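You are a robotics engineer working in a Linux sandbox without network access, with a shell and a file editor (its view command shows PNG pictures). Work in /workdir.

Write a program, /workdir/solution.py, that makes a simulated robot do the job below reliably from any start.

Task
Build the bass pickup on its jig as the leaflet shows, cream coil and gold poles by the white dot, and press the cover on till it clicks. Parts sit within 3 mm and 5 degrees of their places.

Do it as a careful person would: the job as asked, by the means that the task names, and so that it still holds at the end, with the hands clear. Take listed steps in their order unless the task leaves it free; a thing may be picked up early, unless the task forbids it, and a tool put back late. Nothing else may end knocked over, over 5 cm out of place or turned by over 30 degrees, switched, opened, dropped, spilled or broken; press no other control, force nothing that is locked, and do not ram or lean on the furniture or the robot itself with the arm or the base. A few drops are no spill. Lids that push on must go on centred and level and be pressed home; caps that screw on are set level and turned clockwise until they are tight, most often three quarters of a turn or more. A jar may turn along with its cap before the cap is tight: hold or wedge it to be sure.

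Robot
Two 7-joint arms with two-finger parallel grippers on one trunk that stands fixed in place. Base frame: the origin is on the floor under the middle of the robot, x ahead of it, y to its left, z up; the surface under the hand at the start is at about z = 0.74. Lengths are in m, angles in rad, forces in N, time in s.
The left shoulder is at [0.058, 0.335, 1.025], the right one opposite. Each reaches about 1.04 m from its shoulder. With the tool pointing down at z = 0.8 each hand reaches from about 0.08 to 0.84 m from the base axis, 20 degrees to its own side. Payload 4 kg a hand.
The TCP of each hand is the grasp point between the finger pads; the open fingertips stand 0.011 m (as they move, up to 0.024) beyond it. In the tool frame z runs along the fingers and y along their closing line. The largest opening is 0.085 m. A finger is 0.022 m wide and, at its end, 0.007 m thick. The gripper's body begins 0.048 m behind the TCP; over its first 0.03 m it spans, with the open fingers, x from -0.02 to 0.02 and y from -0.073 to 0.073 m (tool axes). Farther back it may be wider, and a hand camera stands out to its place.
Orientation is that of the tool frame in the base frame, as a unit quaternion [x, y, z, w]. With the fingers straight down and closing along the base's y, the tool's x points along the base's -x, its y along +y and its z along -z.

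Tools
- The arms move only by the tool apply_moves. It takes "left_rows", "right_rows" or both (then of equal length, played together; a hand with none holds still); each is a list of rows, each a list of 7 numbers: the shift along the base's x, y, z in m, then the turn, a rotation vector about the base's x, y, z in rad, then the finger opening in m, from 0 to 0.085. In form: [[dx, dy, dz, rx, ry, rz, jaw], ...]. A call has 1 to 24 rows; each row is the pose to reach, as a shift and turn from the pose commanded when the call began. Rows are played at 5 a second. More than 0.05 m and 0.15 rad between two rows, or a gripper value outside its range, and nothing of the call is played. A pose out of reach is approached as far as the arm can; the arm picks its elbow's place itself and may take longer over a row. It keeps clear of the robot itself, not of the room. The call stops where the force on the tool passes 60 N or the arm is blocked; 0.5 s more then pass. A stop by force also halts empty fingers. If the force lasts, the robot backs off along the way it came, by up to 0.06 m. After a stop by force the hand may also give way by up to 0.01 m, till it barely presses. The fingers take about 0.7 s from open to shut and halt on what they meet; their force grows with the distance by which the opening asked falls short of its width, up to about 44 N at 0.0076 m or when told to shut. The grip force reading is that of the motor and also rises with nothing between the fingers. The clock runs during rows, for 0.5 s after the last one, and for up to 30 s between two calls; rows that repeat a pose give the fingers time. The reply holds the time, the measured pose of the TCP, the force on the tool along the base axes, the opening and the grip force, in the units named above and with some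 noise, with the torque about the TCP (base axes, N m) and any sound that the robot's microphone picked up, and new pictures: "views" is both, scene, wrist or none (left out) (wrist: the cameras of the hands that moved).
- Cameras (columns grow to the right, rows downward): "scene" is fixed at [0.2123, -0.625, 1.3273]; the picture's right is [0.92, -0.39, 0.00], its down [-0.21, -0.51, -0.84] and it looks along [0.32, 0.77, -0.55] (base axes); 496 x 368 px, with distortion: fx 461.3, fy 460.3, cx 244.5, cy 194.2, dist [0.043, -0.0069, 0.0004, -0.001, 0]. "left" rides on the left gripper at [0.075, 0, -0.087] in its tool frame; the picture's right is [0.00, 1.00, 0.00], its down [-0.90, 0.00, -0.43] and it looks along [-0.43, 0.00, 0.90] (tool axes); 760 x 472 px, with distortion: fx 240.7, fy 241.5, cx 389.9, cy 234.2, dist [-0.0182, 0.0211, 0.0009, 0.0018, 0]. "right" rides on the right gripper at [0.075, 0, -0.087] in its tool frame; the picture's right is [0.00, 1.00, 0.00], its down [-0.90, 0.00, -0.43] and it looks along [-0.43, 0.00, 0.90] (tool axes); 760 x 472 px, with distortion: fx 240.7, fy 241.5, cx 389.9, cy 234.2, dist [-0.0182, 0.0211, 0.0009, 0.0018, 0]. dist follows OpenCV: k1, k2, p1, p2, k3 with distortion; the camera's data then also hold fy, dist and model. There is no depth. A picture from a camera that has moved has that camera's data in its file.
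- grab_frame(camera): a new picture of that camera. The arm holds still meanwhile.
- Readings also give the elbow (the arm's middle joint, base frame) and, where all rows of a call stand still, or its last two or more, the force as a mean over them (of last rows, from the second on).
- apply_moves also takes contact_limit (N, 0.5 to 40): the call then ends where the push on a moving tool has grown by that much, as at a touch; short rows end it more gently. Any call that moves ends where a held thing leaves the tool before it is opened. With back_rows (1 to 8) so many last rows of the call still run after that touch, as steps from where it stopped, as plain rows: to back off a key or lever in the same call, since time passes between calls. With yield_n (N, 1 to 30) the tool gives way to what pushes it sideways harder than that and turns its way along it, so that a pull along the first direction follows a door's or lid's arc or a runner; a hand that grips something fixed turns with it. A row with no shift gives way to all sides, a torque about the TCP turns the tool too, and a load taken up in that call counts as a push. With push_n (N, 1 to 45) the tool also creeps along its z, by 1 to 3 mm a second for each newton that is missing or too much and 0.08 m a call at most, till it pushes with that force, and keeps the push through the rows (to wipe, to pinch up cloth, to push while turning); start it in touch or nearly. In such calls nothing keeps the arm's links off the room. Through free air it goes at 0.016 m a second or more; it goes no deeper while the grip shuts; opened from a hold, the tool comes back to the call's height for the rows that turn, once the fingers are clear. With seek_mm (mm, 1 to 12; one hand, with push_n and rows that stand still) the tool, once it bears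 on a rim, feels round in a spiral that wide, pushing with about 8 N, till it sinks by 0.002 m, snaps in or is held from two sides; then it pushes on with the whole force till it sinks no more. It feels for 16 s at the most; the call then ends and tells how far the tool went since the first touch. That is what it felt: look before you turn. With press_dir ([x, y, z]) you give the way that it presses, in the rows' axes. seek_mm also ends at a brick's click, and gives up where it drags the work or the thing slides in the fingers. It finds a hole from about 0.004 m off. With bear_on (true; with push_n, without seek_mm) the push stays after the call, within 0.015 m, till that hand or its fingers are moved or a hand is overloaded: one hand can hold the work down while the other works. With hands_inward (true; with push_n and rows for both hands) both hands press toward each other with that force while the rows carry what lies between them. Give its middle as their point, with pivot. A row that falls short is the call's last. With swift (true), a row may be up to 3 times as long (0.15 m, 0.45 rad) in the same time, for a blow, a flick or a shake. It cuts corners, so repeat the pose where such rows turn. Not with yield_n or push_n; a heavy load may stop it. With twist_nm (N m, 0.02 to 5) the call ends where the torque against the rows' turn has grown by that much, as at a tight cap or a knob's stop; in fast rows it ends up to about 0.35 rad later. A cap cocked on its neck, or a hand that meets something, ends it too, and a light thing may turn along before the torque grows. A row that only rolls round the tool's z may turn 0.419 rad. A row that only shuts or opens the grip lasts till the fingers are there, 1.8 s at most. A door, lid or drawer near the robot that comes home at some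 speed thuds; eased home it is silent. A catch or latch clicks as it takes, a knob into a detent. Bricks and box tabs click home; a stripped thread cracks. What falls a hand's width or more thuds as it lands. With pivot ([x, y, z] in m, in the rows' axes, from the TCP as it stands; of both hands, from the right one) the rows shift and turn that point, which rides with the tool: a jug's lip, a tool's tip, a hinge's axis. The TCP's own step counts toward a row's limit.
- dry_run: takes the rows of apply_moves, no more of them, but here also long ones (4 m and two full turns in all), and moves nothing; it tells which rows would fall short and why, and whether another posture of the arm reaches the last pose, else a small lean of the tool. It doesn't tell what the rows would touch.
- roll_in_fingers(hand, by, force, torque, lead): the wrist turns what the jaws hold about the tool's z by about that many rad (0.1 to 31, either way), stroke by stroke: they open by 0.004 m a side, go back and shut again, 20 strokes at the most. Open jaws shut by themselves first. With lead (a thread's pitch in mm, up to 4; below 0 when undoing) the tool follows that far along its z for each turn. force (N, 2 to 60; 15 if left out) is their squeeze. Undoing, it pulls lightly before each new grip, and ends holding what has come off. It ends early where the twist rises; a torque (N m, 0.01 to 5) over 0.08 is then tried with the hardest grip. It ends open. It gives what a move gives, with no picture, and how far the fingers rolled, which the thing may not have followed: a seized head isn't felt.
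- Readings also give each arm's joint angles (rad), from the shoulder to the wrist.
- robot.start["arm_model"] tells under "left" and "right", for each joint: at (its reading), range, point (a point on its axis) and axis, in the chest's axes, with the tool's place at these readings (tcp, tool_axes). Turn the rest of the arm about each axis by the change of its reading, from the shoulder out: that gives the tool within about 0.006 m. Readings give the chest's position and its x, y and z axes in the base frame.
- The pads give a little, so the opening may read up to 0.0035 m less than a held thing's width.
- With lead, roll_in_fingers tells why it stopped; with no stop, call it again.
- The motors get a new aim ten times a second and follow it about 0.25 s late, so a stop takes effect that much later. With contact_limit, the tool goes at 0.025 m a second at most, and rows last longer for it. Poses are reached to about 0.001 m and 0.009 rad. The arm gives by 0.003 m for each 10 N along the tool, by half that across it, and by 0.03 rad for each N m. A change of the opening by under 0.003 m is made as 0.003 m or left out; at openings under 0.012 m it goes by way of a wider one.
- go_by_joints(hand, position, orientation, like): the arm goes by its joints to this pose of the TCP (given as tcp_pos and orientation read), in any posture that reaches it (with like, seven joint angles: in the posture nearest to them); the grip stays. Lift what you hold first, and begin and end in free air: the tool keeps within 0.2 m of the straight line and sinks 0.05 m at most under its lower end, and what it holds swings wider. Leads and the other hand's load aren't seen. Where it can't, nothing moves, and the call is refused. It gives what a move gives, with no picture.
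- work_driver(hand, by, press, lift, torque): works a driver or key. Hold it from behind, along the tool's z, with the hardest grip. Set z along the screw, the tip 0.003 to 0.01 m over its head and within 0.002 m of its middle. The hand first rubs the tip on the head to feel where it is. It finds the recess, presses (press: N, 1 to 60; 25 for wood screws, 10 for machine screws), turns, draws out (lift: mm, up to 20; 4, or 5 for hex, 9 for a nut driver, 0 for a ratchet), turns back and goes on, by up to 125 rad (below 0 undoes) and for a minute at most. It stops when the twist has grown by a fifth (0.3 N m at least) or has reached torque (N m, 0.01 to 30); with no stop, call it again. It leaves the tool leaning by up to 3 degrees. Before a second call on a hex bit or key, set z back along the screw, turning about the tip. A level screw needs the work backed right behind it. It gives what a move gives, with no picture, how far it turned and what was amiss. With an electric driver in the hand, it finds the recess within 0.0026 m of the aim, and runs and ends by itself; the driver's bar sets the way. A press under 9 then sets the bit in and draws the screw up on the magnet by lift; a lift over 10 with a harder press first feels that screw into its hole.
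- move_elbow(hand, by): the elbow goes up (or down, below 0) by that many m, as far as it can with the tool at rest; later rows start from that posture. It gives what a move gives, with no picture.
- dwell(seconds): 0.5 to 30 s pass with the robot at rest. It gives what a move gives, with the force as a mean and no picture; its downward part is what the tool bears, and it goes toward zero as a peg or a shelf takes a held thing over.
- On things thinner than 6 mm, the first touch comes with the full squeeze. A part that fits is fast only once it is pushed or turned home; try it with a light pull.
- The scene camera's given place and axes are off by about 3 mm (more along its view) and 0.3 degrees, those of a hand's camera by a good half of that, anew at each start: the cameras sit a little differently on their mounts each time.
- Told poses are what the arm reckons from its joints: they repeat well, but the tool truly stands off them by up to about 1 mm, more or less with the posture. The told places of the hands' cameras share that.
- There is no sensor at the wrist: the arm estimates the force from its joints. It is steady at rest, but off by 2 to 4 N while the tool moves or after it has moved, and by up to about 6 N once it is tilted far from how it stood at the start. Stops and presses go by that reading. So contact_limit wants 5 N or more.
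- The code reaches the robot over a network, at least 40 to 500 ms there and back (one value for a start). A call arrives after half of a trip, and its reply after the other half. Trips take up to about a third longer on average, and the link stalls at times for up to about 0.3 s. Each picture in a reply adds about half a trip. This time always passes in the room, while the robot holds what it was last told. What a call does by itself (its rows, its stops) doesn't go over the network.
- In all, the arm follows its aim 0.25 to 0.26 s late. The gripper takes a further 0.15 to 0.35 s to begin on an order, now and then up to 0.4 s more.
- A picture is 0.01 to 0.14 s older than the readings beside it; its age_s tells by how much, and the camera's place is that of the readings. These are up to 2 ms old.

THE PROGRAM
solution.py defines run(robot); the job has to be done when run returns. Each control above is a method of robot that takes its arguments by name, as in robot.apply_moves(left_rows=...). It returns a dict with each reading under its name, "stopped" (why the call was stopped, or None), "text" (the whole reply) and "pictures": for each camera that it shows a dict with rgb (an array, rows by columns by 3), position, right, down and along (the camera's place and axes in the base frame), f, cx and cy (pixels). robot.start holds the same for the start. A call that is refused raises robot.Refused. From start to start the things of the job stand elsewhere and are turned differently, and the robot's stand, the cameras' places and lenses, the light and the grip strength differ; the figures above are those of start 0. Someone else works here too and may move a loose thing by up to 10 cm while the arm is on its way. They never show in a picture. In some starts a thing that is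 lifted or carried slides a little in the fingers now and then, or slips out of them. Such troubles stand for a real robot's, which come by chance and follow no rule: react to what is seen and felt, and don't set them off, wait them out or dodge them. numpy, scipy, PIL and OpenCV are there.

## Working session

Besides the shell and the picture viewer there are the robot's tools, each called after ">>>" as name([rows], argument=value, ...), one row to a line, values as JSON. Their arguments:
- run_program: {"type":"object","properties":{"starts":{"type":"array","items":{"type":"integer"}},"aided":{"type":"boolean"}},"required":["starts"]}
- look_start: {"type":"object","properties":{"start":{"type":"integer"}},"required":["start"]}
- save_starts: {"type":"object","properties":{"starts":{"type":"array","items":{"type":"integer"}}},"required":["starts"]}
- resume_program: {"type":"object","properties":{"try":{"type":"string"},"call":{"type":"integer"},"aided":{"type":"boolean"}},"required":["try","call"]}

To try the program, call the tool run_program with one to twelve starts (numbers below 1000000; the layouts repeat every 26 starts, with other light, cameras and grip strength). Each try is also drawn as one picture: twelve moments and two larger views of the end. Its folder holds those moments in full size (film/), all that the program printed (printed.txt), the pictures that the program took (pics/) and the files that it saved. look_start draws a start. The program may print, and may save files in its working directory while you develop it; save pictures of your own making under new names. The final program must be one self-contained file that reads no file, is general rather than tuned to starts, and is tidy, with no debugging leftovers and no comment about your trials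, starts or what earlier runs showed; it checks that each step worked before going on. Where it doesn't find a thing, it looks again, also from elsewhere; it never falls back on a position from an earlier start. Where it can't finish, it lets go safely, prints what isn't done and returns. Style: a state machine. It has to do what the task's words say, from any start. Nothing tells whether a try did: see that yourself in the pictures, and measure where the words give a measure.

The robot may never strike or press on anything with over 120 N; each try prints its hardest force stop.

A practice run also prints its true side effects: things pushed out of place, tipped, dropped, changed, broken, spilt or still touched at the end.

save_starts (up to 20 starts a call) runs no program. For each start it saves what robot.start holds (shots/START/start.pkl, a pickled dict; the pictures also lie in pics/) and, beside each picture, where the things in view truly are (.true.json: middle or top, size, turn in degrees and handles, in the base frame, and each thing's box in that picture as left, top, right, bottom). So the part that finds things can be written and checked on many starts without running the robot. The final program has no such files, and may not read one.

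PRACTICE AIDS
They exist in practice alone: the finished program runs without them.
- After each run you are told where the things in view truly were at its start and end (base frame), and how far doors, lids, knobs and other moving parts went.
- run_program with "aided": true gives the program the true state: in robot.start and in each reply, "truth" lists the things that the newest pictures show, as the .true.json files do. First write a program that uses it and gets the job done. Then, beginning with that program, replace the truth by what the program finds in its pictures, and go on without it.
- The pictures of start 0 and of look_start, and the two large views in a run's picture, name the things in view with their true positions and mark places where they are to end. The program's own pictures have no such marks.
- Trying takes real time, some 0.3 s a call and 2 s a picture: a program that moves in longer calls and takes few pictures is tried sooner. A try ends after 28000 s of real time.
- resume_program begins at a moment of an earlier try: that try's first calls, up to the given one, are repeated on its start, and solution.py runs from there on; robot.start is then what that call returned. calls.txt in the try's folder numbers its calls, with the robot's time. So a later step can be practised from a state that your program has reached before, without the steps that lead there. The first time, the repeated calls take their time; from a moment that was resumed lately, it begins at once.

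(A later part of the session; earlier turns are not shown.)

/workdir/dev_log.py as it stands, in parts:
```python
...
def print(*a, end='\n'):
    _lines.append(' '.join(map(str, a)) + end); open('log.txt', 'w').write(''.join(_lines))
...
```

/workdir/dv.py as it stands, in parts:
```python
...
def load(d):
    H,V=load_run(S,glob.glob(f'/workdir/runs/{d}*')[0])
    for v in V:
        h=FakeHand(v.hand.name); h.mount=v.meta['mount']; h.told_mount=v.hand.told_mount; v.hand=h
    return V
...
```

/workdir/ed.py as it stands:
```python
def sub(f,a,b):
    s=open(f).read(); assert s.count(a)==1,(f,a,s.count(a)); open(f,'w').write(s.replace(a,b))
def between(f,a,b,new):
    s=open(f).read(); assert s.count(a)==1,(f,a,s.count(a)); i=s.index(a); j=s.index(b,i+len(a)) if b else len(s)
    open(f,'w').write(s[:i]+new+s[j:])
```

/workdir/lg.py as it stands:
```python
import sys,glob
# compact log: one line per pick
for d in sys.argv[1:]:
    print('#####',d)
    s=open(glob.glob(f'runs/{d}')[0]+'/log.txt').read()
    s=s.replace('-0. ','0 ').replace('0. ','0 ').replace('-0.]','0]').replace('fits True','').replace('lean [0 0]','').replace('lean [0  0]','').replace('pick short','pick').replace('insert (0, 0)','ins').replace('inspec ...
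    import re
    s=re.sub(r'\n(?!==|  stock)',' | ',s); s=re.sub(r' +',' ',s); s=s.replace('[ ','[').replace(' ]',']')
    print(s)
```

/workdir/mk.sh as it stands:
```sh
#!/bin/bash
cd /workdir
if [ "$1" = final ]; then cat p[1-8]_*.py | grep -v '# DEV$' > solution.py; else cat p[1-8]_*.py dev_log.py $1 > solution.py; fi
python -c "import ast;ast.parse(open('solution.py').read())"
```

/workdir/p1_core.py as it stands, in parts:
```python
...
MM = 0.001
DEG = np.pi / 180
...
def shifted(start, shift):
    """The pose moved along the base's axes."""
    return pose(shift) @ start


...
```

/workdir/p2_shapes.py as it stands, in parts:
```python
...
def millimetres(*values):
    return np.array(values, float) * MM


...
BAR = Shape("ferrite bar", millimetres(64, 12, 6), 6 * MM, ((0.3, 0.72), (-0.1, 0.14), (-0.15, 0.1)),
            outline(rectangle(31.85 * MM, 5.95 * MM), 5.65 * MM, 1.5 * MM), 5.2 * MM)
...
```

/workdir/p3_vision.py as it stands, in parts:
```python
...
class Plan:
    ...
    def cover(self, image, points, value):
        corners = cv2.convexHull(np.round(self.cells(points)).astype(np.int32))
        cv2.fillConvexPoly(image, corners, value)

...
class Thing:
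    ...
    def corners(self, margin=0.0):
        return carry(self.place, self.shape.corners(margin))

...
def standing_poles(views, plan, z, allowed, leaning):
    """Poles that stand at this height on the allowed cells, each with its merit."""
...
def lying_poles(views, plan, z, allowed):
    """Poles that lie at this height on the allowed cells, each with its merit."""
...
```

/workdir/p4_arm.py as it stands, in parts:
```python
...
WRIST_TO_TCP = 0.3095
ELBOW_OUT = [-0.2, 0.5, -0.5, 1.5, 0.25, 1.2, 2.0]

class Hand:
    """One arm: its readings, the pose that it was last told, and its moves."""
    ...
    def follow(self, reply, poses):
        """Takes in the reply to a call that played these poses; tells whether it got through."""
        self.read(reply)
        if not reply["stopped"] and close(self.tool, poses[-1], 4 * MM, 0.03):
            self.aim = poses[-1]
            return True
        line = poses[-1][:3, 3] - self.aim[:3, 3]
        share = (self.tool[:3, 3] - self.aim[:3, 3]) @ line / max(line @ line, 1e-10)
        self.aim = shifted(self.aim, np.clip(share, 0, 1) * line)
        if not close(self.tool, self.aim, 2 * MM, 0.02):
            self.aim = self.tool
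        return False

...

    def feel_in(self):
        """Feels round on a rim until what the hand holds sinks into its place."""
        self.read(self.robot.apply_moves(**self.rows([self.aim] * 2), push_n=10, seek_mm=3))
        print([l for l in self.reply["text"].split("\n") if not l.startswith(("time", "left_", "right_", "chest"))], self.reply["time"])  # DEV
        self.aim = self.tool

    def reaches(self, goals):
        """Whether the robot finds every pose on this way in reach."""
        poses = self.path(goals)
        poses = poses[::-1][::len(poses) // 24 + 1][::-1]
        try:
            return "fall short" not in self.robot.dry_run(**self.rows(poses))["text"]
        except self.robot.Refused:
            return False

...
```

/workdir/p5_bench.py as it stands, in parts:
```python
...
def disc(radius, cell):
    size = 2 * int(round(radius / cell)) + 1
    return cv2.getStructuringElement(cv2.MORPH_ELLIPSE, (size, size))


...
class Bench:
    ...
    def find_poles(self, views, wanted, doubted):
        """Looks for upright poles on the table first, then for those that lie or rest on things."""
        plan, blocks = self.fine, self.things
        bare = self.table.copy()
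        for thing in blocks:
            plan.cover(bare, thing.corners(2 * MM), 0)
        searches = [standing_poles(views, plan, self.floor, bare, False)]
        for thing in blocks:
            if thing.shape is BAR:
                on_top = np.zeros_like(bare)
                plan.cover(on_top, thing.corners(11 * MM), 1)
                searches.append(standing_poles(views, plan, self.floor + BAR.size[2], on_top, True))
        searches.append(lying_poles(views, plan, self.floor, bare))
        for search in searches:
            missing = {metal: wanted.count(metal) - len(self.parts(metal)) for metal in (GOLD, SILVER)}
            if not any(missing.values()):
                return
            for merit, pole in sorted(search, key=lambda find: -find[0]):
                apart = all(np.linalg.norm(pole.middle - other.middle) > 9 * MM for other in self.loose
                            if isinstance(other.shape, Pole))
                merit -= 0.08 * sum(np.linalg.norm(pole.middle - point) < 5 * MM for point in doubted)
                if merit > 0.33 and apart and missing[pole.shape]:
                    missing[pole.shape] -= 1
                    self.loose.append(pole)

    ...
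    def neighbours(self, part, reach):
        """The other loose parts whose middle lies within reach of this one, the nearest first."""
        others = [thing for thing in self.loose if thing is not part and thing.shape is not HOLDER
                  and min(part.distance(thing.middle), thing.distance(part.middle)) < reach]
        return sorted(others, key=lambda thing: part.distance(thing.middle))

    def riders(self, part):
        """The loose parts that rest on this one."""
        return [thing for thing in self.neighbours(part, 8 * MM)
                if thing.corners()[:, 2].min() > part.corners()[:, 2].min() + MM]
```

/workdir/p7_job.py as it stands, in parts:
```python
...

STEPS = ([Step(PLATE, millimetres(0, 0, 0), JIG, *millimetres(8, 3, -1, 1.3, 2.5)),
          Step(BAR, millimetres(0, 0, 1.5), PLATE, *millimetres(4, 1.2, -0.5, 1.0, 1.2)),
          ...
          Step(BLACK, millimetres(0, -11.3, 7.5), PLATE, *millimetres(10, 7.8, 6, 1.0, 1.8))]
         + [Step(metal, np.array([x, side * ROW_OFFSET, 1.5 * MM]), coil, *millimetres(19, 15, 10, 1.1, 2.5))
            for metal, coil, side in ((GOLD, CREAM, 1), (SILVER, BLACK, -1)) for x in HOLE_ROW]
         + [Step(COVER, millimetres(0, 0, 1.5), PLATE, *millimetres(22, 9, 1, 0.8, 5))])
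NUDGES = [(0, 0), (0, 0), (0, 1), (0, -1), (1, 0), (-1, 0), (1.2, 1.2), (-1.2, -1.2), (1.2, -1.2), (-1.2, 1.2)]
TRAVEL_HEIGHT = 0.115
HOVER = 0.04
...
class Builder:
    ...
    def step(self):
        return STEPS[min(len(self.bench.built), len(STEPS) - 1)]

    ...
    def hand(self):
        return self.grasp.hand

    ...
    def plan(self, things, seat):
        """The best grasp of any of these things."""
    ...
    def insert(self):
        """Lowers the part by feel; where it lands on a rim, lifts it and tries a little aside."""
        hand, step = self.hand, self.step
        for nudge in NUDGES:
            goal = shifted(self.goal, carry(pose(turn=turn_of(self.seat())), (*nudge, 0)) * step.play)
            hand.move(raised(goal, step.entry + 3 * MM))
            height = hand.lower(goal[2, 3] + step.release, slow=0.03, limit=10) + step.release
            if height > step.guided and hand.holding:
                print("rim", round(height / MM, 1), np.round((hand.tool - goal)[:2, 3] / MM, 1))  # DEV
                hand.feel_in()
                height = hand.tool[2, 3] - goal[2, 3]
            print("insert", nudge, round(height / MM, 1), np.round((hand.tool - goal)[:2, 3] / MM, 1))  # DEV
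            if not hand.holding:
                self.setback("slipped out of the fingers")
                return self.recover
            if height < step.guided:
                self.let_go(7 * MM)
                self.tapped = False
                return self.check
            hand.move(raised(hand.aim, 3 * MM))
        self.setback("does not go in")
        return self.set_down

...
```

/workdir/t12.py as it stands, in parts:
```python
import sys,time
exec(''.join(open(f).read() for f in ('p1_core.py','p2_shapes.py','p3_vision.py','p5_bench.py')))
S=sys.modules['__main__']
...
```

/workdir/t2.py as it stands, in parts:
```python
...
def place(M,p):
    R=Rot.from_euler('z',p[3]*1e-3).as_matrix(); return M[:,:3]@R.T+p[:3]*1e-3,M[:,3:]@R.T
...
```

```bash
cd /workdir && python lg.py 015_start2 | cut -c1-900
```

```text
##### 015_start2
left bias [0.4 -0.4 0.6] 0.7395999999999909 | right bias [-0.4 0.4 -0.6] 0.7395999999999909
 stock pol[574,-180,747] cov[713,-45,750] bas[431,-4,748] cre[475,253,746] bla[579,205,746] fer[690,119,743] gol[342,-216,751] gol[506,81,751] gol[743,77,751] gol[750,114,751] sil[455,165,751] sil[561,138,751] sil[595,106,751] sil[727,-183,751]
== [0] v20 t=60.9 base plate [431. -4. 748.] left twist 111 lean [0 0.] open 59 cost 0.4 | insp [0.7 0.7 0] 0.87 | pick -0.0 width 0.0451 | free [0.3 -0.2 0.1] 0.3 0.87 held [0.4 -0.2 0] [0 0 -0.2] 0.87 | inject [-2. -0.1 0] | rim 6.6 [0.6 0.8] | ["left joints allow a turn about the tool's z of: [2.618, -4.538]", 'the left tool went since the first touch: [0.0006, 0.0001, -0.0011]'] 106.2 | ins -0.7 [2.2 1.] | ! check left False [] | seated [0.2 0.2 1.] [-0.7 0.6 0.5] 0.91
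== [1] v24 t=112.7 ferrite bar [690 119. 743.] left twist 208 open 26 cost 0.8 | insp [1. 1.2 0] 0.69 | pick -0.7 width 0.012 | free [-0.7 -0.1 -1.2] 1.2 0.88 held [0 -0.1 0] [0 0 0.1] 0.87 | inject [1.9 -0.6 0] | rim 2.8 [0.4 -1.2] | ["left joints allow a turn about the tool's z of: [2.443, -4.538]", 'the left tool went since the first touch: [-0.0014, 0.0011, -0.0032]'] 145.7 | ins -0.1 [-0.9 -0.2] | ! check left False [] | seated [-0.3 -1.2 0.4] [0.9 0 -0.4] 0.96
== [2] v28 t=152.2 cream coil [475. 253. 746.] left twist 116 lean [0 0] open 36 cost 0.3 | insp [0.4 0.4 0] 0.98 | pick 0.4 width 0.0221 | free [0.4 -0.1 -0.6] -0.3 0.96 held [-0.1 -0.1 0] [0 0 -0.4] 0.96 | inject [1.2 1.6 0] | rim 9.6 [1.1 -0.3] | ["left joints allow a turn about the tool's z of: [2.618, -4.538]", 'the left tool went since the first touch: [-0.0031, -0.0007, -0.0095]', 'stopped in row 2 (left hand): it sank and bears again, or is held from two sides; the commanded pose is now the measured one'] 171.4 | ins 0.2 [-1.7 -1.5] | seated [0.2 0.3 0.3] [-0.4 0.1 -0.7] 0.97
== [3] v32 t=176.6 black coil [579. 205. 746.] left twist 59 open 36 cost 0.6 | insp [1.1 0.7 0] 0.8 | pick -0.3 width 0.0221 | free [0.1 -0.1 -0.7] 0.2 0.85 held [-0.3 -0.1 0] [0 0 -0.2] 0.84 | inject [1.9 -0.6 0] | rim 9.6 [0.7 0.1] | ["left joints allow a turn about the tool's z of: [2.443, -4.538]", 'the left tool went since the first touch: [-0.0021, 0.0027, -0.003]'] 207.2 | ins 6.7 [-1.5 2.7] | ! check left False [] | seated [0.1 0 0.3] [0.9 0.3 -0.1] 0.87
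== [4] v36 t=213.5 gold pole [342. -216. 751.] right twist 128 lean [0 0.] open 24 cost 0.2 | insp [-0.3 0.2 0] 0.83 | goldness 0.98 | pick -0.3 width 0.0095 | inject [-0.8 1.9 0] | rim 19.3 [-0.1 0.9] | ["right joints allow a turn about the tool's z of: [4.712, -2.618]", 'the right tool went since the first touch: [0.0004, -0.0045, -0.0126]', 'stopped in row 2 (right hand): it sank and bears again, or is held from two sides; the commanded pose is now the measured one'] 249.7 | ins 6.6 [0.2 -3.6] | bright 0.53 seated [-0.2 0.2 1.2] [0 0 0] 0.79
== [5] v40 t=256.2 gold pole [506. 81. 751.] left twist 120 lean [0 0] open 24 cost 0.4 | insp [0.5 0.7 0] 0.83 | goldness 0.98 | pick 0.4 width 0.0095 | inject [-1.8 0.9 0] | rim 18.4 [0.4 -1.1] | ["left joints allow a turn about the tool's z of: [2.618, -4.538]", 'the left tool went since the first touch: [0.001, -0.0009, -0.0122]', 'stopped in row 2 (left hand): it sank and bears again, or is held from two sides; the commanded pose is now the measured one'] 284.6 | ins 6.0 [1.5 -1.7] | bright 0.69 seated [0.1 0 0.8] [0 0 0.] 0.79
== [6] v44 t=289.9 gold pole [750 114. 751.] left twist 123 lean [0 0] open 24 cost 3.6 | insp [0.9 1. 0] 0.8 | goldness 0.98 | pick 0.4 width 0.0095 | inject [0.9 -1.8 0] | rim 19.6 [0.4 0.4] | ["left joints allow a turn about the tool's z of: [2.618, -4.538]", 'the left tool went since the first touch: [-0.0027, 0.0002, -0.0126]', 'stopped in row 2 (left hand): it sank and bears again, or is held from two sides; the commanded pose is now the measured one'] 312.6 | ins 7.0 [-2.3 0.5] | bright 0.71 seated [-0.2 0.2 -1.1] [0 0 0] 0.67
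== [7] v48 t=317.9 gold pole [743. 77. 751.] left twist 155 lean [0 0] open 24 cost 5.5 | insp [1.3 1. 0] 0.73 | goldness 0.65 | pick -0.9 width 0.0095 | inject [-1.7 1.1 0] | rim 18.3 [0.7 -0.9] | ["left joints allow a turn about the tool's z of: [2.618, -4.538]", 'the left tool went since the first touch: [-0.0004, -0.0017, -0.0109]', 'stopped in row 2 (left hand): it sank and bears again, or is held from two sides; the commanded pose is now the measured one'] 351.0 | ins 7.1 [0.3 -2.3] | bright 0.71 seated [-0.3 0.3 0.4] [0 0 0.] 0.71
== [8] v52 t=356.2 silver pole [455. 165. 751.] left twist 113 lean [0 0.] open 24 cost 0.3 | insp [0.1 1. 0] 0.53 | goldness 0.0 | pick -0.0 width 0.0092 | inject [-1.9 -0.6 0] | ins 10.1 [0.5 0] | bright 1.0 seated [-0.5 0.4 1.] [0 0 0.] 0.94
== [9] v56 t=375.2 silver pole [561. 138. 751.] left twist 126 lean [0 0.] open 24 cost 0.4 | insp [0.4 0.8 0] 0.69 | goldness 0.0 | pick -0.4 width 0.0092 | inject [2. 0.3 0] | rim 19.1 [0.5 0] | ["left joints allow a turn about the tool's z of: [2.443, -4.363]", 'the left tool went since the first touch: [-0.0043, -0.0004, -0.012]', 'stopped in row 2 (left hand): it sank and bears again, or is held from two sides; the commanded pose is now the measured one'] 393.5 | ins 7.0 [-3.5 -0.6] | bright 1.02 seated [-0.1 0.4 1.] [0 0 0] 0.9
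== [10] v60 t=398.6 silver pole [595. 106. 751.] left twist 128 lean [0 0.] open 24 cost 0.5 | insp [1.2 1.1 0] 0.64 | goldness 0.0 | pick -0.8 width 0.0092 | inject [0 -2. 0.] | rim 19.5 [0.6 -0.6] | ["left joints allow a turn about the tool's z of: [2.443, -4.538]", 'the left tool went since the first touch: [-0.0006, 0.0076, -0.006]', 'stopped in row 2 (left hand): it sank and bears again, or is held from two sides; the commanded pose is now the measured one'] 417.2 | ins 13.4 [0 6.9] | bright 0.5 seated [0 0.1 12.6] [0 0 0.] 0.16 | silver pole: is not on its seat
 stock pol[573,-180,747] cov[713,-45,750] sil[727,-183,751] sil[800,-378,744]/90
== [10] v80 t=441.0 silver pole [727. -183. 751.] right twist 118 lean [0 0.] open 24 cost 0.8 | insp [0.3 0.3 0] 0.48 | goldness 0.0 | pick -0.1 width 0.0092 | inject [-1.9 -0.5 0] | ! insert right False [] | rim 18.6 [3. -0.6] | ["right joints allow a turn about the tool's z of: [4.538, -2.443]", 'the right tool went since the first touch: [-0.0008, -0.0076, -0.007]', 'stopped in row 2 (right hand): it sank and bears again, or is held from two sides; the commanded pose is now the measured one'] 480.6 | ins 11.4 [3. -8.] | bright 0.22 seated [0 0.3 13.] [0 0 0.] 0.0 | silver pole: is not on its seat
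 stock pol[573,-180,747] cov[713,-44,750] | silver pole: not in sight
 stock pol[573,-180,747] cov[713,-44,750] | silver pole: not in sight
 stock pol[573,-181,747] cov[713,-44,750] | silver pole: not in sight
 stock pol[573,-180,747] cov[713,-44,750] sil[793,-222,744]/90 | silver pole: cannot be got at
 stock pol[573,-180,747] cov[713,-44,750] sil[793,-222,744]/90 | silver pole: cannot be got at
 stock pol[573,-180,747] cov[713,-44,750] | silver pole: not in sight
 stock pol[573,-180,747] cov[713,-44,750] sil[793,-222,744]/90 sil[800,-378,744]/90 | silver pole: cannot be got at
 stock pol[573,-180,747] cov[713,-44,750] sil[793,-222,744]/90 sil[800,-378,744]/90 | silver pole: cannot be got at
 stock pol[573,-180,747] cov[713,-44,750] sil[793,-222,744]/90 | silver pole: cannot be got at
 stock pol[573,-180,747] cov[713,-44,750] sil[792,-223,744]/90 sil[800,-378,744]/90 | silver pole: cannot be got at
 stock pol[573,-180,747] cov[713,-44,750] sil[792,-223,744]/90 sil[800,-378,744]/90 | silver pole: cannot be got at
 stock pol[573,-180,747] cov[713,-44,750] sil[792,-223,744]/90 sil[800,-378,744]/90 | silver pole: cannot be got at
 stock pol[573,-180,747] cov[713,-44,750] sil[792,-223,744]/90 sil[800,-378,744]/90 | silver pole: cannot be got at | Stopped (cannot be got at). Not done: silver pole, silver pole, cover, pressing the cover home | 
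```

```bash
cd /workdir && cat > t17.py <<'EOF'
import pickle,sys,glob,numpy as np
np.set_printoptions(suppress=True,linewidth=200,precision=1)
M=pickle.load(open(glob.glob(f'runs/{sys.argv[1]}')[0]+'/moves.pkl','rb'))
for m in M:
    if m['tag'] in ('inspect','pick','align','insert') and int(sys.argv[2])<=m['step']<=int(sys.argv[3]):
        e=(m['tool']-m['goal'])[:3,3]*1e3; d=(m['goal']-m['before'])[:3,3]*1e3
        print(m['step'],m['tag'][:5],m['hand'][0],'move',d.round(0),'err',e.round(1),'F',m['force'],(m['stopped'] or '')[:90])
EOF
python t17.py 015_start2 4 8
```

```text
4 inspe l move [-173.  390.  125.] err [-0.4  0.3  1.1] F [-1.  -0.3 -1.8] 
4 inspe r move [ -18.  234. -143.] err [-0.6 -0.1 -0.5] F [-0.6 -1.1  0.5] 
4 pick r move [ -0.   0. -10.] err [-0.8  0.7 -0.6] F [-0.5  0.5  0.7] 
4 pick r move [  0.   0. -30.] err [-0.8  0.5 -0.3] F [ 0.  -0.4  1.6] 
4 pick r move [0. 0. 0.] err [-0.7  0.6 -0.1] F [-0.7 -0.7  1.1] 
4 align r move [234. 173.  47.] err [-1.1  0.6 -0.8] F [-0.4 -0.6  0.6] 
4 inser r move [-1.  2. -4.] err [-0.7  0.7 -0. ] F [-0.6 -0.9  0.1] 
4 inser r move [  0.   0. -12.] err [-0.1  0.9  9.3] F [ 0.6 -0.9  0.6] stopped in row 9 (right hand): the force on the tool changed by as much as was asked; the 
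4 inser r move [0. 0. 0.] err [ 0.  -0.1  0. ] F [-0.4 -0.6  1. ] 
5 inspe r move [-283. -360.  125.] err [-0.8 -0.   0.1] F [-0.1 -0.1  0.2] 
5 inspe l move [ 146. -369. -143.] err [-0.4 -0.7  0.1] F [-1.2 -1.  -0.9] 
5 pick l move [  1.   1. -10.] err [-0.4 -0.2  1.3] F [ 0.5 -0.6  0.1] 
5 pick l move [  0.   0. -30.] err [-0.2 -0.6  0.4] F [-0.5 -0.9 -0.5] 
5 pick l move [0. 0. 0.] err [-0.2 -0.6  0.5] F [-0.5 -1.  -0.3] 
5 align l move [  70. -106.   48.] err [0.1 0.  1.2] F [-0.1 -0.2 -0.5] 
5 inser l move [-1.  1. -4.] err [ 0.  -0.4  0.7] F [-0.7 -0.4 -0.4] 
5 inser l move [  0.   0. -12.] err [ 0.4 -1.1  8.4] F [ 0.5 -0.8 -0.1] stopped in row 10 (left hand): the force on the tool changed by as much as was asked; the 
5 inser l move [0. 0. 0.] err [-0.1  0.2  0.1] F [-0.1  0.3  0.6] 
6 inspe l move [217.  54. -18.] err [-0.2 -0.  -0.1] F [-0.9 -0.7  0.1] 
6 pick l move [  1.   1. -10.] err [0.4 0.5 0.5] F [-0.7  0.4 -0.8] 
6 pick l move [  0.   0. -30.] err [ 0.2 -0.2  0.4] F [-1.9 -1.1  0.5] 
6 pick l move [0. 0. 0.] err [-0.1 -0.4 -0.3] F [-1.1 -0.7 -0.1] 
6 align l move [-175. -121.   47.] err [-0.2  0.6  0.2] F [-0.8  0.1 -0.3] 
6 inser l move [ 1. -2. -4.] err [-0.3  0.5 -0. ] F [-0.5 -0.3  0.4] 
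6 inser l move [  0.   0. -12.] err [0.4 0.4 9.6] F [-1.3  0.7  0.3] stopped in row 9 (left hand): the force on the tool changed by as much as was asked; the c
6 inser l move [0. 0. 0.] err [ 0.  -0.1  0. ] F [-0.8  0.2  0.3] 
7 inspe l move [206.  22. -18.] err [-0.1 -0.4 -0.5] F [-1.1  0.3 -0.7] 
7 pick l move [  1.   1. -10.] err [-0.4 -0.4 -0.5] F [-0.8 -0.4  0.7] 
7 pick l move [  0.   0. -30.] err [-0.2  0.1 -0.9] F [-0.7 -0.6  0.4] 
7 pick l move [0. 0. 0.] err [-0.1  0.  -0.6] F [-0.5 -0.5  0.7] 
7 align l move [-163.  -63.   47.] err [-0.   0.2 -0.1] F [ 0.2 -0.2 -0.3] 
7 inser l move [-1.  1. -4.] err [ 0.5  0.3 -0.3] F [-0.3  0.3 -1. ] 
7 inser l move [  0.   0. -12.] err [ 0.7 -0.9  8.3] F [-0.5  0.8 -0.1] stopped in row 10 (left hand): the force on the tool changed by as much as was asked; the 
7 inser l move [0. 0. 0.] err [-0.2 -0.1  0. ] F [-0.7 -1.   0. ] 
8 inspe l move [-78. 105. -18.] err [-0.4  0.1 -0. ] F [ 0.   0.6 -0.7] 
8 pick l move [  0.   1. -10.] err [ 0.4 -0.4  0.3] F [ 0.2 -0.7 -0.6] 
8 pick l move [  0.   0. -30.] err [-0.4  0.3 -0. ] F [-0.6  0.1  0.4] 
8 pick l move [0. 0. 0.] err [-0.4  0.3  0.2] F [-0.4  0.   0.7] 
8 align l move [ 144. -209.   48.] err [-0.2 -0.1  0.4] F [-0.2  0.2 -0.6] 
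8 inser l move [-1. -1. -4.] err [-0.3 -0.4 -0.1] F [ 0.6  0.1 -1. ] 
8 inser l move [  0.   0. -12.] err [0.5 0.  0.1] F [1.  0.2 0.5] 
8 inser l move [0. 0. 0.] err [ 0.2 -0.1 -0.2] F [0.4 0.2 0.4] 
```

```bash
cd /workdir && python - <<'EOF'
import pickle,numpy as np
np.set_printoptions(suppress=True,linewidth=200,precision=1)
M=pickle.load(open('runs/015_start2/moves.pkl','rb'))
print(set(m['stopped'].split(':',1)[1] for m in M if m['stopped']))
for m in M:
    if m['hand']=='right' and (m['step'] or 0)<=4:
        e=(m['tool']-m['goal'])[:3,3]*1e3
        print(m['step'],m['tag'][:5],(m['goal'][:3,3]*1e3).round(),'err',e.round(1),(m['stopped'] or '')[28:50])
EOF
```

```text
{" the force on the tool changed by as much as was asked; the commanded pose now lies on the row's line, as far along as the tool got"}
0 prepa [ 420. -100.  875.] err [-0.6  0.  -0.2] 
0 prepa [ 560. -100.  875.] err [ 0.8 -0.4 -0.2] 
0 prepa [ 720. -100.  875.] err [ 0.1 -0.1 -0.3] 
0 prepa [ 720. -300.  875.] err [-0.1 -0.1  0.2] 
0 prepa [ 560. -300.  875.] err [-0.4 -0.1 -0.4] 
0 prepa [ 420. -300.  875.] err [-0.1 -0.1 -0.5] 
0 calib [ 360. -450.  960.] err [-0.7  0.  -0.1] 
0 calib [588. -13. 810.] err [-0.3  0.2 -0.9] 
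0 calib [588. -13. 772.] err [-0.1  0.2 12.2] d): the force on the t
0 calib [588. -13. 815.] err [-0.7  0.1 -0.3] 
0 calib [641. -27. 815.] err [-0.6  0.5 -0.2] 
0 calib [588. -68. 815.] err [-0.5  0.8  0.6] 
0 calib [533. -13. 815.] err [-0.5  0.9  0.1] 
0 calib [588. -68. 880.] err [-0.1  0.2  0.1] 
0 inspe [ 360. -450.  960.] err [-0.6  0.4 -0.5] 
4 inspe [ 342. -216.  817.] err [-0.6 -0.1 -0.5] 
4 pick [ 342. -216.  807.] err [-0.8  0.7 -0.6] 
4 pick [ 342. -216.  777.] err [-0.8  0.5 -0.3] 
4 pick [ 342. -216.  777.] err [-0.7  0.6 -0.1] 
4 align [576. -43. 824.] err [-1.1  0.6 -0.8] 
4 inser [575. -41. 820.] err [-0.7  0.7 -0. ] 
4 inser [575. -41. 808.] err [-0.1  0.9  9.3] ): the force on the to
4 inser [575. -45. 805.] err [ 0.  -0.1  0. ] 
4 check [575. -45. 835.] err [ 0.2 -0.2 -1.5] 
4 check [533. -50. 835.] err [ 0.3 -0.4 -0.7] 
4 check [643. -90. 835.] err [ 0.1 -0.5 -0.2] 
```

```bash
cd /workdir
python - <<'EOF'
from ed import *
between('p4_arm.py','    def feel_in(self):','    def reaches','')
between('p7_job.py',"            if height > step.guided and hand.holding:","            print(\"insert\"",'')
sub('p7_job.py',"slow=0.03, limit=10) + step.release","slow=0.03, limit=11) + step.release")
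sub('p4_arm.py',"""            self.aim = poses[-1]
            return True""","""            self.aim = shifted(poses[-1], DRIFT_GAIN * (self.tool - poses[-1])[:3, 3] * (1, 1, 0))
            return True""")
sub('p4_arm.py',"ELBOW_OUT =","DRIFT_GAIN = 0.3        # the share of each move's miss that later moves allow for\nELBOW_OUT =")
between('p7_job.py',"NUDGES = [","TRAVEL_HEIGHT","""NUDGES = [(0, 0), (0, 0)] + [(radius * np.cos(angle), radius * np.sin(angle))
                             for radius, first in ((1, 90), (1, 45), (2, 90), (2, 45))
                             for angle in (first + np.array((0, 180, 90, 270))) * DEG]
""")
sub('p7_job.py',"millimetres(19, 15, 10, 1.1, 2.5)","millimetres(19, 15, 10, 1.4, 2.8)")
sub('p7_job.py',"millimetres(8, 3, -1, 1.3, 2.5)","millimetres(8, 3, -1, 1.3, 3.5)")
sub('p7_job.py','print("insert", nudge,','print("insert", tuple(np.round(nudge).astype(int).tolist()),')
sub('p5_bench.py',"self.neighbours(part, 8 * MM)","self.neighbours(part, 14 * MM)")
between('p5_bench.py',"        bare = self.table.copy()","        for search in searches:","""        bare = self.table * (cv2.dilate(self.foreign, disc(8 * MM, plan.cell)) == 0)
        for thing in blocks:
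            plan.cover(bare, thing.corners(2 * MM), 0)
        searches = [standing_poles(views, plan, self.floor, bare, False)]
        tops = []
        for thing in blocks:
            if not isinstance(thing.shape, Pole):
                top = np.zeros_like(bare)
                plan.cover(top, thing.corners(11 * MM if thing.shape is BAR else 0), 1)
                tops.append((thing.place[2, 3] + thing.shape.face, top))
                if thing.shape is BAR and thing in self.loose:
                    searches.append(standing_poles(views, plan, *tops[-1], True))
        searches.append(lying_poles(views, plan, self.floor, bare))
        searches += [lying_poles(views, plan, *top) for top in tops]
        searches += [standing_poles(views, plan, *top, False) for top in tops]
""")
sub('p5_bench.py',"for other in self.loose\n","for other in self.things\n")
EOF
./mk.sh
```

```text
(no output)
```

>>> run_program(starts=[3,4,5,6,7,9])

```text
start 3: the program ran to its end; ended at 475 s after 222 calls; force stops 0; side effects: none; picture: runs/016_start3/film.png
truly, at the start (base frame, m): brass base plate middle [0.532, 0.206, 0.749], turned 38.0 degrees; ferrite bar middle [0.642, 0.272, 0.743], turned -64.0 degrees; cream coil middle [0.704, 0.241, 0.746], turned -75.0 degrees; black coil middle [0.737, 0.134, 0.746], turned 146.0 degrees; gold pole piece middle [0.701, -0.051, 0.751], turned 127.0 degrees; gold pole piece middle [0.734, 0.061, 0.751], turned -92.0 degrees; gold pole piece middle [0.375, -0.05, 0.751], turned 8.0 degrees; gold pole piece middle [0.548, 0.092, 0.751], turned -12.0 degrees; silver pole piece middle [0.462, 0.041, 0.751], turned -179.0 degrees; silver pole piece middle [0.537, -0.194, 0.751], turned -15.0 degrees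; silver pole piece middle [0.581, 0.101, 0.751], turned -24.0 degrees; silver pole piece middle [0.709, -0.229, 0.751], turned -50.0 degrees; pickup cover middle [0.754, -0.038, 0.751], turned -89.0 degrees; pole holder middle [0.623, -0.13, 0.747], turned 0.0 degrees; switch tip middle [0.571, -0.499, 0.806], turned -90.0 degrees; knurled nut middle [0.571, -0.499, 0.791], turned -90.0 degrees
truly, at the end (base frame, m): brass base plate middle [0.638, 0.035, 0.769], turned 90.0 degrees; cream coil middle [0.626, 0.035, 0.774], turned -90.0 degrees; black coil middle [0.649, 0.035, 0.774], turned 90.0 degrees; gold pole piece middle [0.626, 0.045, 0.773], turned 80.0 degrees; gold pole piece middle [0.627, 0.064, 0.773], turned -45.0 degrees; gold pole piece middle [0.626, 0.007, 0.773], turned -19.0 degrees; gold pole piece middle [0.627, 0.026, 0.773], turned -21.0 degrees; silver pole piece middle [0.649, 0.007, 0.773], turned -178.0 degrees; silver pole piece middle [0.649, 0.026, 0.773], turned 0.0 degrees; silver pole piece middle [0.649, 0.064, 0.773], turned -97.0 degrees; silver pole piece middle [0.649, 0.045, 0.773], turned -45.0 degrees; pickup cover middle [0.638, 0.035, 0.773], turned -90.0 degrees; switch tip middle [0.571, -0.499, 0.806], turned -90.0 degrees; knurled nut middle [0.571, -0.499, 0.791], turned -90.0 degrees; black knob middle [0.578, -0.549, 0.805], turned -90.0 degrees; knurled nut middle [0.578, -0.549, 0.791], turned -90.0 degrees
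The pickup is built and its cover has clicked home. | setbacks: 7

start 4: the program ran to its end; ended at 425 s after 226 calls; force stops 0; side effects: none; picture: runs/016_start4/film.png
truly, at the start (base frame, m): brass base plate middle [0.496, -0.06, 0.749], turned 121.0 degrees; ferrite bar middle [0.481, 0.087, 0.743], turned -112.0 degrees; cream coil middle [0.74, 0.147, 0.746], turned -119.0 degrees; black coil middle [0.804, 0.218, 0.746], turned 96.0 degrees; gold pole piece middle [0.409, -0.125, 0.751], turned -169.0 degrees; gold pole piece middle [0.745, -0.105, 0.751], turned 65.0 degrees; gold pole piece middle [0.72, -0.03, 0.751], turned 139.0 degrees; gold pole piece middle [0.724, 0.012, 0.751], turned 176.0 degrees; silver pole piece middle [0.774, -0.022, 0.751], turned 171.0 degrees; silver pole piece middle [0.627, -0.102, 0.751], turned -23.0 degrees; silver pole piece middle [0.574, 0.1, 0.751], turned 28.0 degrees; silver pole piece middle [0.467, -0.157, 0.751], turned 27.0 degrees; pickup cover middle [0.763, -0.186, 0.751], turned 44.0 degrees; pole holder middle [0.623, -0.18, 0.747], turned 0.0 degrees; switch tip middle [0.571, -0.55, 0.806], turned -90.0 degrees; knurled nut middle [0.571, -0.55, 0.791], turned -90.0 degrees
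truly, at the end (base frame, m): brass base plate middle [0.638, -0.015, 0.769], turned 90.0 degrees; cream coil middle [0.627, -0.015, 0.774], turned -90.0 degrees; black coil middle [0.649, -0.015, 0.774], turned 90.0 degrees; gold pole piece middle [0.627, -0.044, 0.773], turned -161.0 degrees; gold pole piece middle [0.627, -0.025, 0.773], turned 69.0 degrees; gold pole piece middle [0.627, -0.006, 0.773], turned 130.0 degrees; gold pole piece middle [0.627, 0.013, 0.773], turned 146.0 degrees; silver pole piece middle [0.649, -0.005, 0.773], turned -141.0 degrees; silver pole piece middle [0.649, -0.024, 0.773], turned 17.0 degrees; pickup cover middle [0.638, -0.015, 0.773], turned 90.0 degrees; switch tip middle [0.571, -0.55, 0.806], turned -90.0 degrees; black knob middle [0.578, -0.599, 0.805], turned -90.0 degrees; new panel middle [0.579, -0.605, 0.784], turned -82.0 degrees; black knob middle [0.587, -0.658, 0.805], turned -90.0 degrees; knurled nut middle [0.587, -0.658, 0.791], turned -90.0 degrees; guitar body middle [0.672, -0.519, 0.774], turned -90.0 degrees
The pickup is built and its cover has clicked home. | setbacks: 0

start 5: the program ran to its end; ended at 443 s after 210 calls; force stops 0; side effects: none; picture: runs/016_start5/film.png
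truly, at the start (base frame, m): brass base plate middle [0.511, 0.125, 0.749], turned 102.0 degrees; ferrite bar middle [0.756, 0.089, 0.743], turned 58.0 degrees; cream coil middle [0.621, 0.154, 0.746], turned -65.0 degrees; black coil middle [0.712, 0.238, 0.746], turned -22.0 degrees; gold pole piece middle [0.581, -0.139, 0.751], turned 117.0 degrees; gold pole piece middle [0.558, 0.015, 0.751], turned -21.0 degrees; gold pole piece middle [0.78, -0.011, 0.751], turned -19.0 degrees; gold pole piece middle [0.692, -0.169, 0.751], turned 123.0 degrees; silver pole piece middle [0.541, -0.022, 0.751], turned 146.0 degrees; silver pole piece middle [0.479, -0.11, 0.751], turned 74.0 degrees; silver pole piece middle [0.694, 0.059, 0.751], turned 11.0 degrees; silver pole piece middle [0.663, -0.169, 0.751], turned -32.0 degrees; pickup cover middle [0.749, -0.132, 0.751], turned -84.0 degrees; pole holder middle [0.623, -0.23, 0.747], turned 0.0 degrees
truly, at the end (base frame, m): brass base plate middle [0.638, -0.064, 0.769], turned 90.0 degrees; cream coil middle [0.627, -0.064, 0.774], turned -90.0 degrees; black coil middle [0.649, -0.064, 0.774], turned -90.0 degrees; gold pole piece middle [0.627, -0.036, 0.773], turned -159.0 degrees; gold pole piece middle [0.627, -0.093, 0.773], turned -13.0 degrees; gold pole piece middle [0.627, -0.055, 0.773], turned 20.0 degrees; gold pole piece middle [0.627, -0.074, 0.773], turned 131.0 degrees; silver pole piece middle [0.65, -0.074, 0.773], turned 138.0 degrees; silver pole piece middle [0.649, -0.092, 0.773], turned 76.0 degrees; silver pole piece middle [0.649, -0.036, 0.773], turned 21.0 degrees; silver pole piece middle [0.649, -0.055, 0.773], turned -11.0 degrees; pickup cover middle [0.638, -0.064,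 0.773], turned -90.0 degrees; black knob middle [0.578, -0.649, 0.805], turned -90.0 degrees; knurled nut middle [0.578, -0.649, 0.791], turned -90.0 degrees; new panel middle [0.579, -0.655, 0.784], turned -82.0 degrees; black knob middle [0.587, -0.708, 0.805], turned -90.0 degrees
The pickup is built and its cover has clicked home. | setbacks: 0

start 6: the program ran to its end; ended at 359 s after 193 calls; force stops 0; side effects: none; picture: runs/016_start6/film.png
truly, at the start (base frame, m): brass base plate middle [0.472, 0.225, 0.749], turned 152.0 degrees; ferrite bar middle [0.398, 0.089, 0.743], turned 103.0 degrees; cream coil middle [0.6, 0.231, 0.746], turned -94.0 degrees; black coil middle [0.657, 0.199, 0.746], turned 95.0 degrees; gold pole piece middle [0.5, 0.053, 0.751], turned 154.0 degrees; gold pole piece middle [0.495, 0.101, 0.751], turned 43.0 degrees; gold pole piece middle [0.728, -0.165, 0.751], turned 156.0 degrees; gold pole piece middle [0.733, 0.053, 0.751], turned 99.0 degrees; silver pole piece middle [0.457, -0.109, 0.751], turned -59.0 degrees; silver pole piece middle [0.612, -0.244, 0.751], turned -160.0 degrees; silver pole piece middle [0.446, 0.013, 0.751], turned 105.0 degrees; silver pole piece middle [0.573, 0.147, 0.751], turned -69.0 degrees; pickup cover middle [0.713, -0.066, 0.751], turned 82.0 degrees; pole holder middle [0.573, -0.13, 0.747], turned 0.0 degrees; switch tip middle [0.521, -0.5, 0.806], turned -90.0 degrees; knurled nut middle [0.521, -0.5, 0.791], turned -90.0 degrees
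truly, at the end (base frame, m): brass base plate middle [0.589, 0.035, 0.769], turned 90.0 degrees; cream coil middle [0.577, 0.035, 0.774], turned -90.0 degrees; black coil middle [0.6, 0.035, 0.774], turned 90.0 degrees; gold pole piece middle [0.577, 0.026, 0.773], turned 164.0 degrees; gold pole piece middle [0.578, 0.006, 0.773], turned 48.0 degrees; gold pole piece middle [0.578, 0.045, 0.773], turned 158.0 degrees; gold pole piece middle [0.578, 0.064, 0.773], turned 71.0 degrees; silver pole piece middle [0.6, 0.007, 0.773], turned -60.0 degrees; silver pole piece middle [0.6, 0.026, 0.773], turned 122.0 degrees; silver pole piece middle [0.6, 0.045, 0.773], turned -72.0 degrees; pickup cover middle [0.589, 0.035, 0.773], turned 90.0 degrees; switch tip middle [0.521, -0.5, 0.806], turned -90.0 degrees; knurled nut middle [0.521, -0.5, 0.791], turned -90.0 degrees; black knob middle [0.528, -0.549, 0.805], turned -90.0 degrees; new panel middle [0.529, -0.555, 0.784], turned -82.0 degrees; black knob middle [0.537, -0.608, 0.805], turned -90.0 degrees
The pickup is built and its cover has clicked home. | setbacks: 0

start 7: the program ran to its end; ended at 637 s after 342 calls; force stops 0; side effects: none; picture: runs/016_start7/film.png
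truly, at the start (base frame, m): brass base plate middle [0.578, 0.08, 0.749], turned 88.0 degrees; ferrite bar middle [0.697, -0.085, 0.743], turned 3.0 degrees; cream coil middle [0.653, 0.052, 0.746], turned -83.0 degrees; black coil middle [0.714, 0.137, 0.746], turned -97.0 degrees; gold pole piece middle [0.561, -0.388, 0.751], turned 2.0 degrees; gold pole piece middle [0.708, -0.338, 0.751], turned 7.0 degrees; gold pole piece middle [0.445, -0.25, 0.751], turned -37.0 degrees; gold pole piece middle [0.754, -0.314, 0.751], turned 20.0 degrees; silver pole piece middle [0.48, -0.193, 0.751], turned -129.0 degrees; silver pole piece middle [0.714, -0.141, 0.751], turned -61.0 degrees; silver pole piece middle [0.413, -0.22, 0.751], turned 105.0 degrees; silver pole piece middle [0.725, -0.044, 0.751], turned -137.0 degrees; pickup cover middle [0.712, -0.227, 0.751], turned 92.0 degrees; pole holder middle [0.573, -0.28, 0.747], turned 0.0 degrees; pickup leaflet middle [0.882, -0.115, 0.873], turned -90.0 degrees
truly, at the end (base frame, m): brass base plate middle [0.588, -0.115, 0.769], turned 90.0 degrees; cream coil middle [0.577, -0.115, 0.774], turned -90.0 degrees; black coil middle [0.6, -0.115, 0.774], turned -90.0 degrees; gold pole piece middle [0.577, -0.125, 0.773], turned 7.0 degrees; gold pole piece middle [0.577, -0.106, 0.773], turned 52.0 degrees; gold pole piece middle [0.577, -0.144, 0.773], turned -10.0 degrees; gold pole piece middle [0.577, -0.087, 0.773], turned 40.0 degrees; silver pole piece middle [0.6, -0.144, 0.773], turned -109.0 degrees; silver pole piece middle [0.6, -0.125, 0.773], turned -45.0 degrees; silver pole piece middle [0.6, -0.087, 0.773], turned -107.0 degrees; silver pole piece middle [0.6, -0.106, 0.773], turned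 -134.0 degrees; pickup cover middle [0.588, -0.115, 0.773], turned 90.0 degrees; switch tip middle [0.521, -0.649, 0.806], turned -90.0 degrees; knurled nut middle [0.521, -0.649, 0.791], turned -90.0 degrees; black knob middle [0.528, -0.699, 0.805], turned -90.0 degrees; knurled nut middle [0.528, -0.699, 0.791], turned -90.0 degrees
The pickup is built and its cover has clicked home. | setbacks: 9

start 9: the program ran to its end; ended at 425 s after 204 calls; force stops 0; side effects: none; picture: runs/016_start9/film.png
truly, at the start (base frame, m): brass base plate middle [0.636, 0.218, 0.749], turned -76.0 degrees; ferrite bar middle [0.433, 0.192, 0.743], turned -72.0 degrees; cream coil middle [0.772, 0.203, 0.746], turned 157.0 degrees; black coil middle [0.753, 0.057, 0.746], turned 147.0 degrees; gold pole piece middle [0.637, -0.245, 0.751], turned 7.0 degrees; gold pole piece middle [0.538, 0.072, 0.751], turned -15.0 degrees; gold pole piece middle [0.517, -0.211, 0.751], turned 140.0 degrees; gold pole piece middle [0.529, -0.254, 0.751], turned 151.0 degrees; silver pole piece middle [0.537, -0.057, 0.751], turned -110.0 degrees; silver pole piece middle [0.556, 0.028, 0.751], turned 81.0 degrees; silver pole piece middle [0.535, -0.107, 0.751], turned 3.0 degrees; silver pole piece middle [0.552, 0.126, 0.751], turned 159.0 degrees; pickup cover middle [0.764, -0.211, 0.751], turned -174.0 degrees; pole holder middle [0.623, -0.18, 0.747], turned 0.0 degrees; switch tip middle [0.571, -0.549, 0.806], turned -90.0 degrees; knurled nut middle [0.571, -0.549, 0.791], turned -90.0 degrees
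truly, at the end (base frame, m): brass base plate middle [0.639, -0.015, 0.769], turned -90.0 degrees; cream coil middle [0.627, -0.015, 0.774], turned 90.0 degrees; black coil middle [0.65, -0.015, 0.774], turned 90.0 degrees; gold pole piece middle [0.627, 0.014, 0.773], turned 8.0 degrees; gold pole piece middle [0.627, -0.005, 0.773], turned -13.0 degrees; gold pole piece middle [0.627, -0.043, 0.773], turned 165.0 degrees; gold pole piece middle [0.627, -0.025, 0.773], turned 164.0 degrees; silver pole piece middle [0.65, -0.024, 0.773], turned -102.0 degrees; silver pole piece middle [0.65, 0.013, 0.773], turned 71.0 degrees; silver pole piece middle [0.65, -0.043, 0.773], turned 11.0 degrees; silver pole piece middle [0.65, -0.005, 0.773], turned 131.0 degrees; pickup cover middle [0.639, -0.015, 0.773], turned -90.0 degrees; switch tip middle [0.571, -0.549, 0.806], turned -90.0 degrees; knurled nut middle [0.571, -0.549, 0.791], turned -90.0 degrees; black knob middle [0.578, -0.599, 0.805], turned -90.0 degrees; new panel middle [0.579, -0.605, 0.784], turned -82.0 degrees
The pickup is built and its cover has clicked home. | setbacks: 0
```

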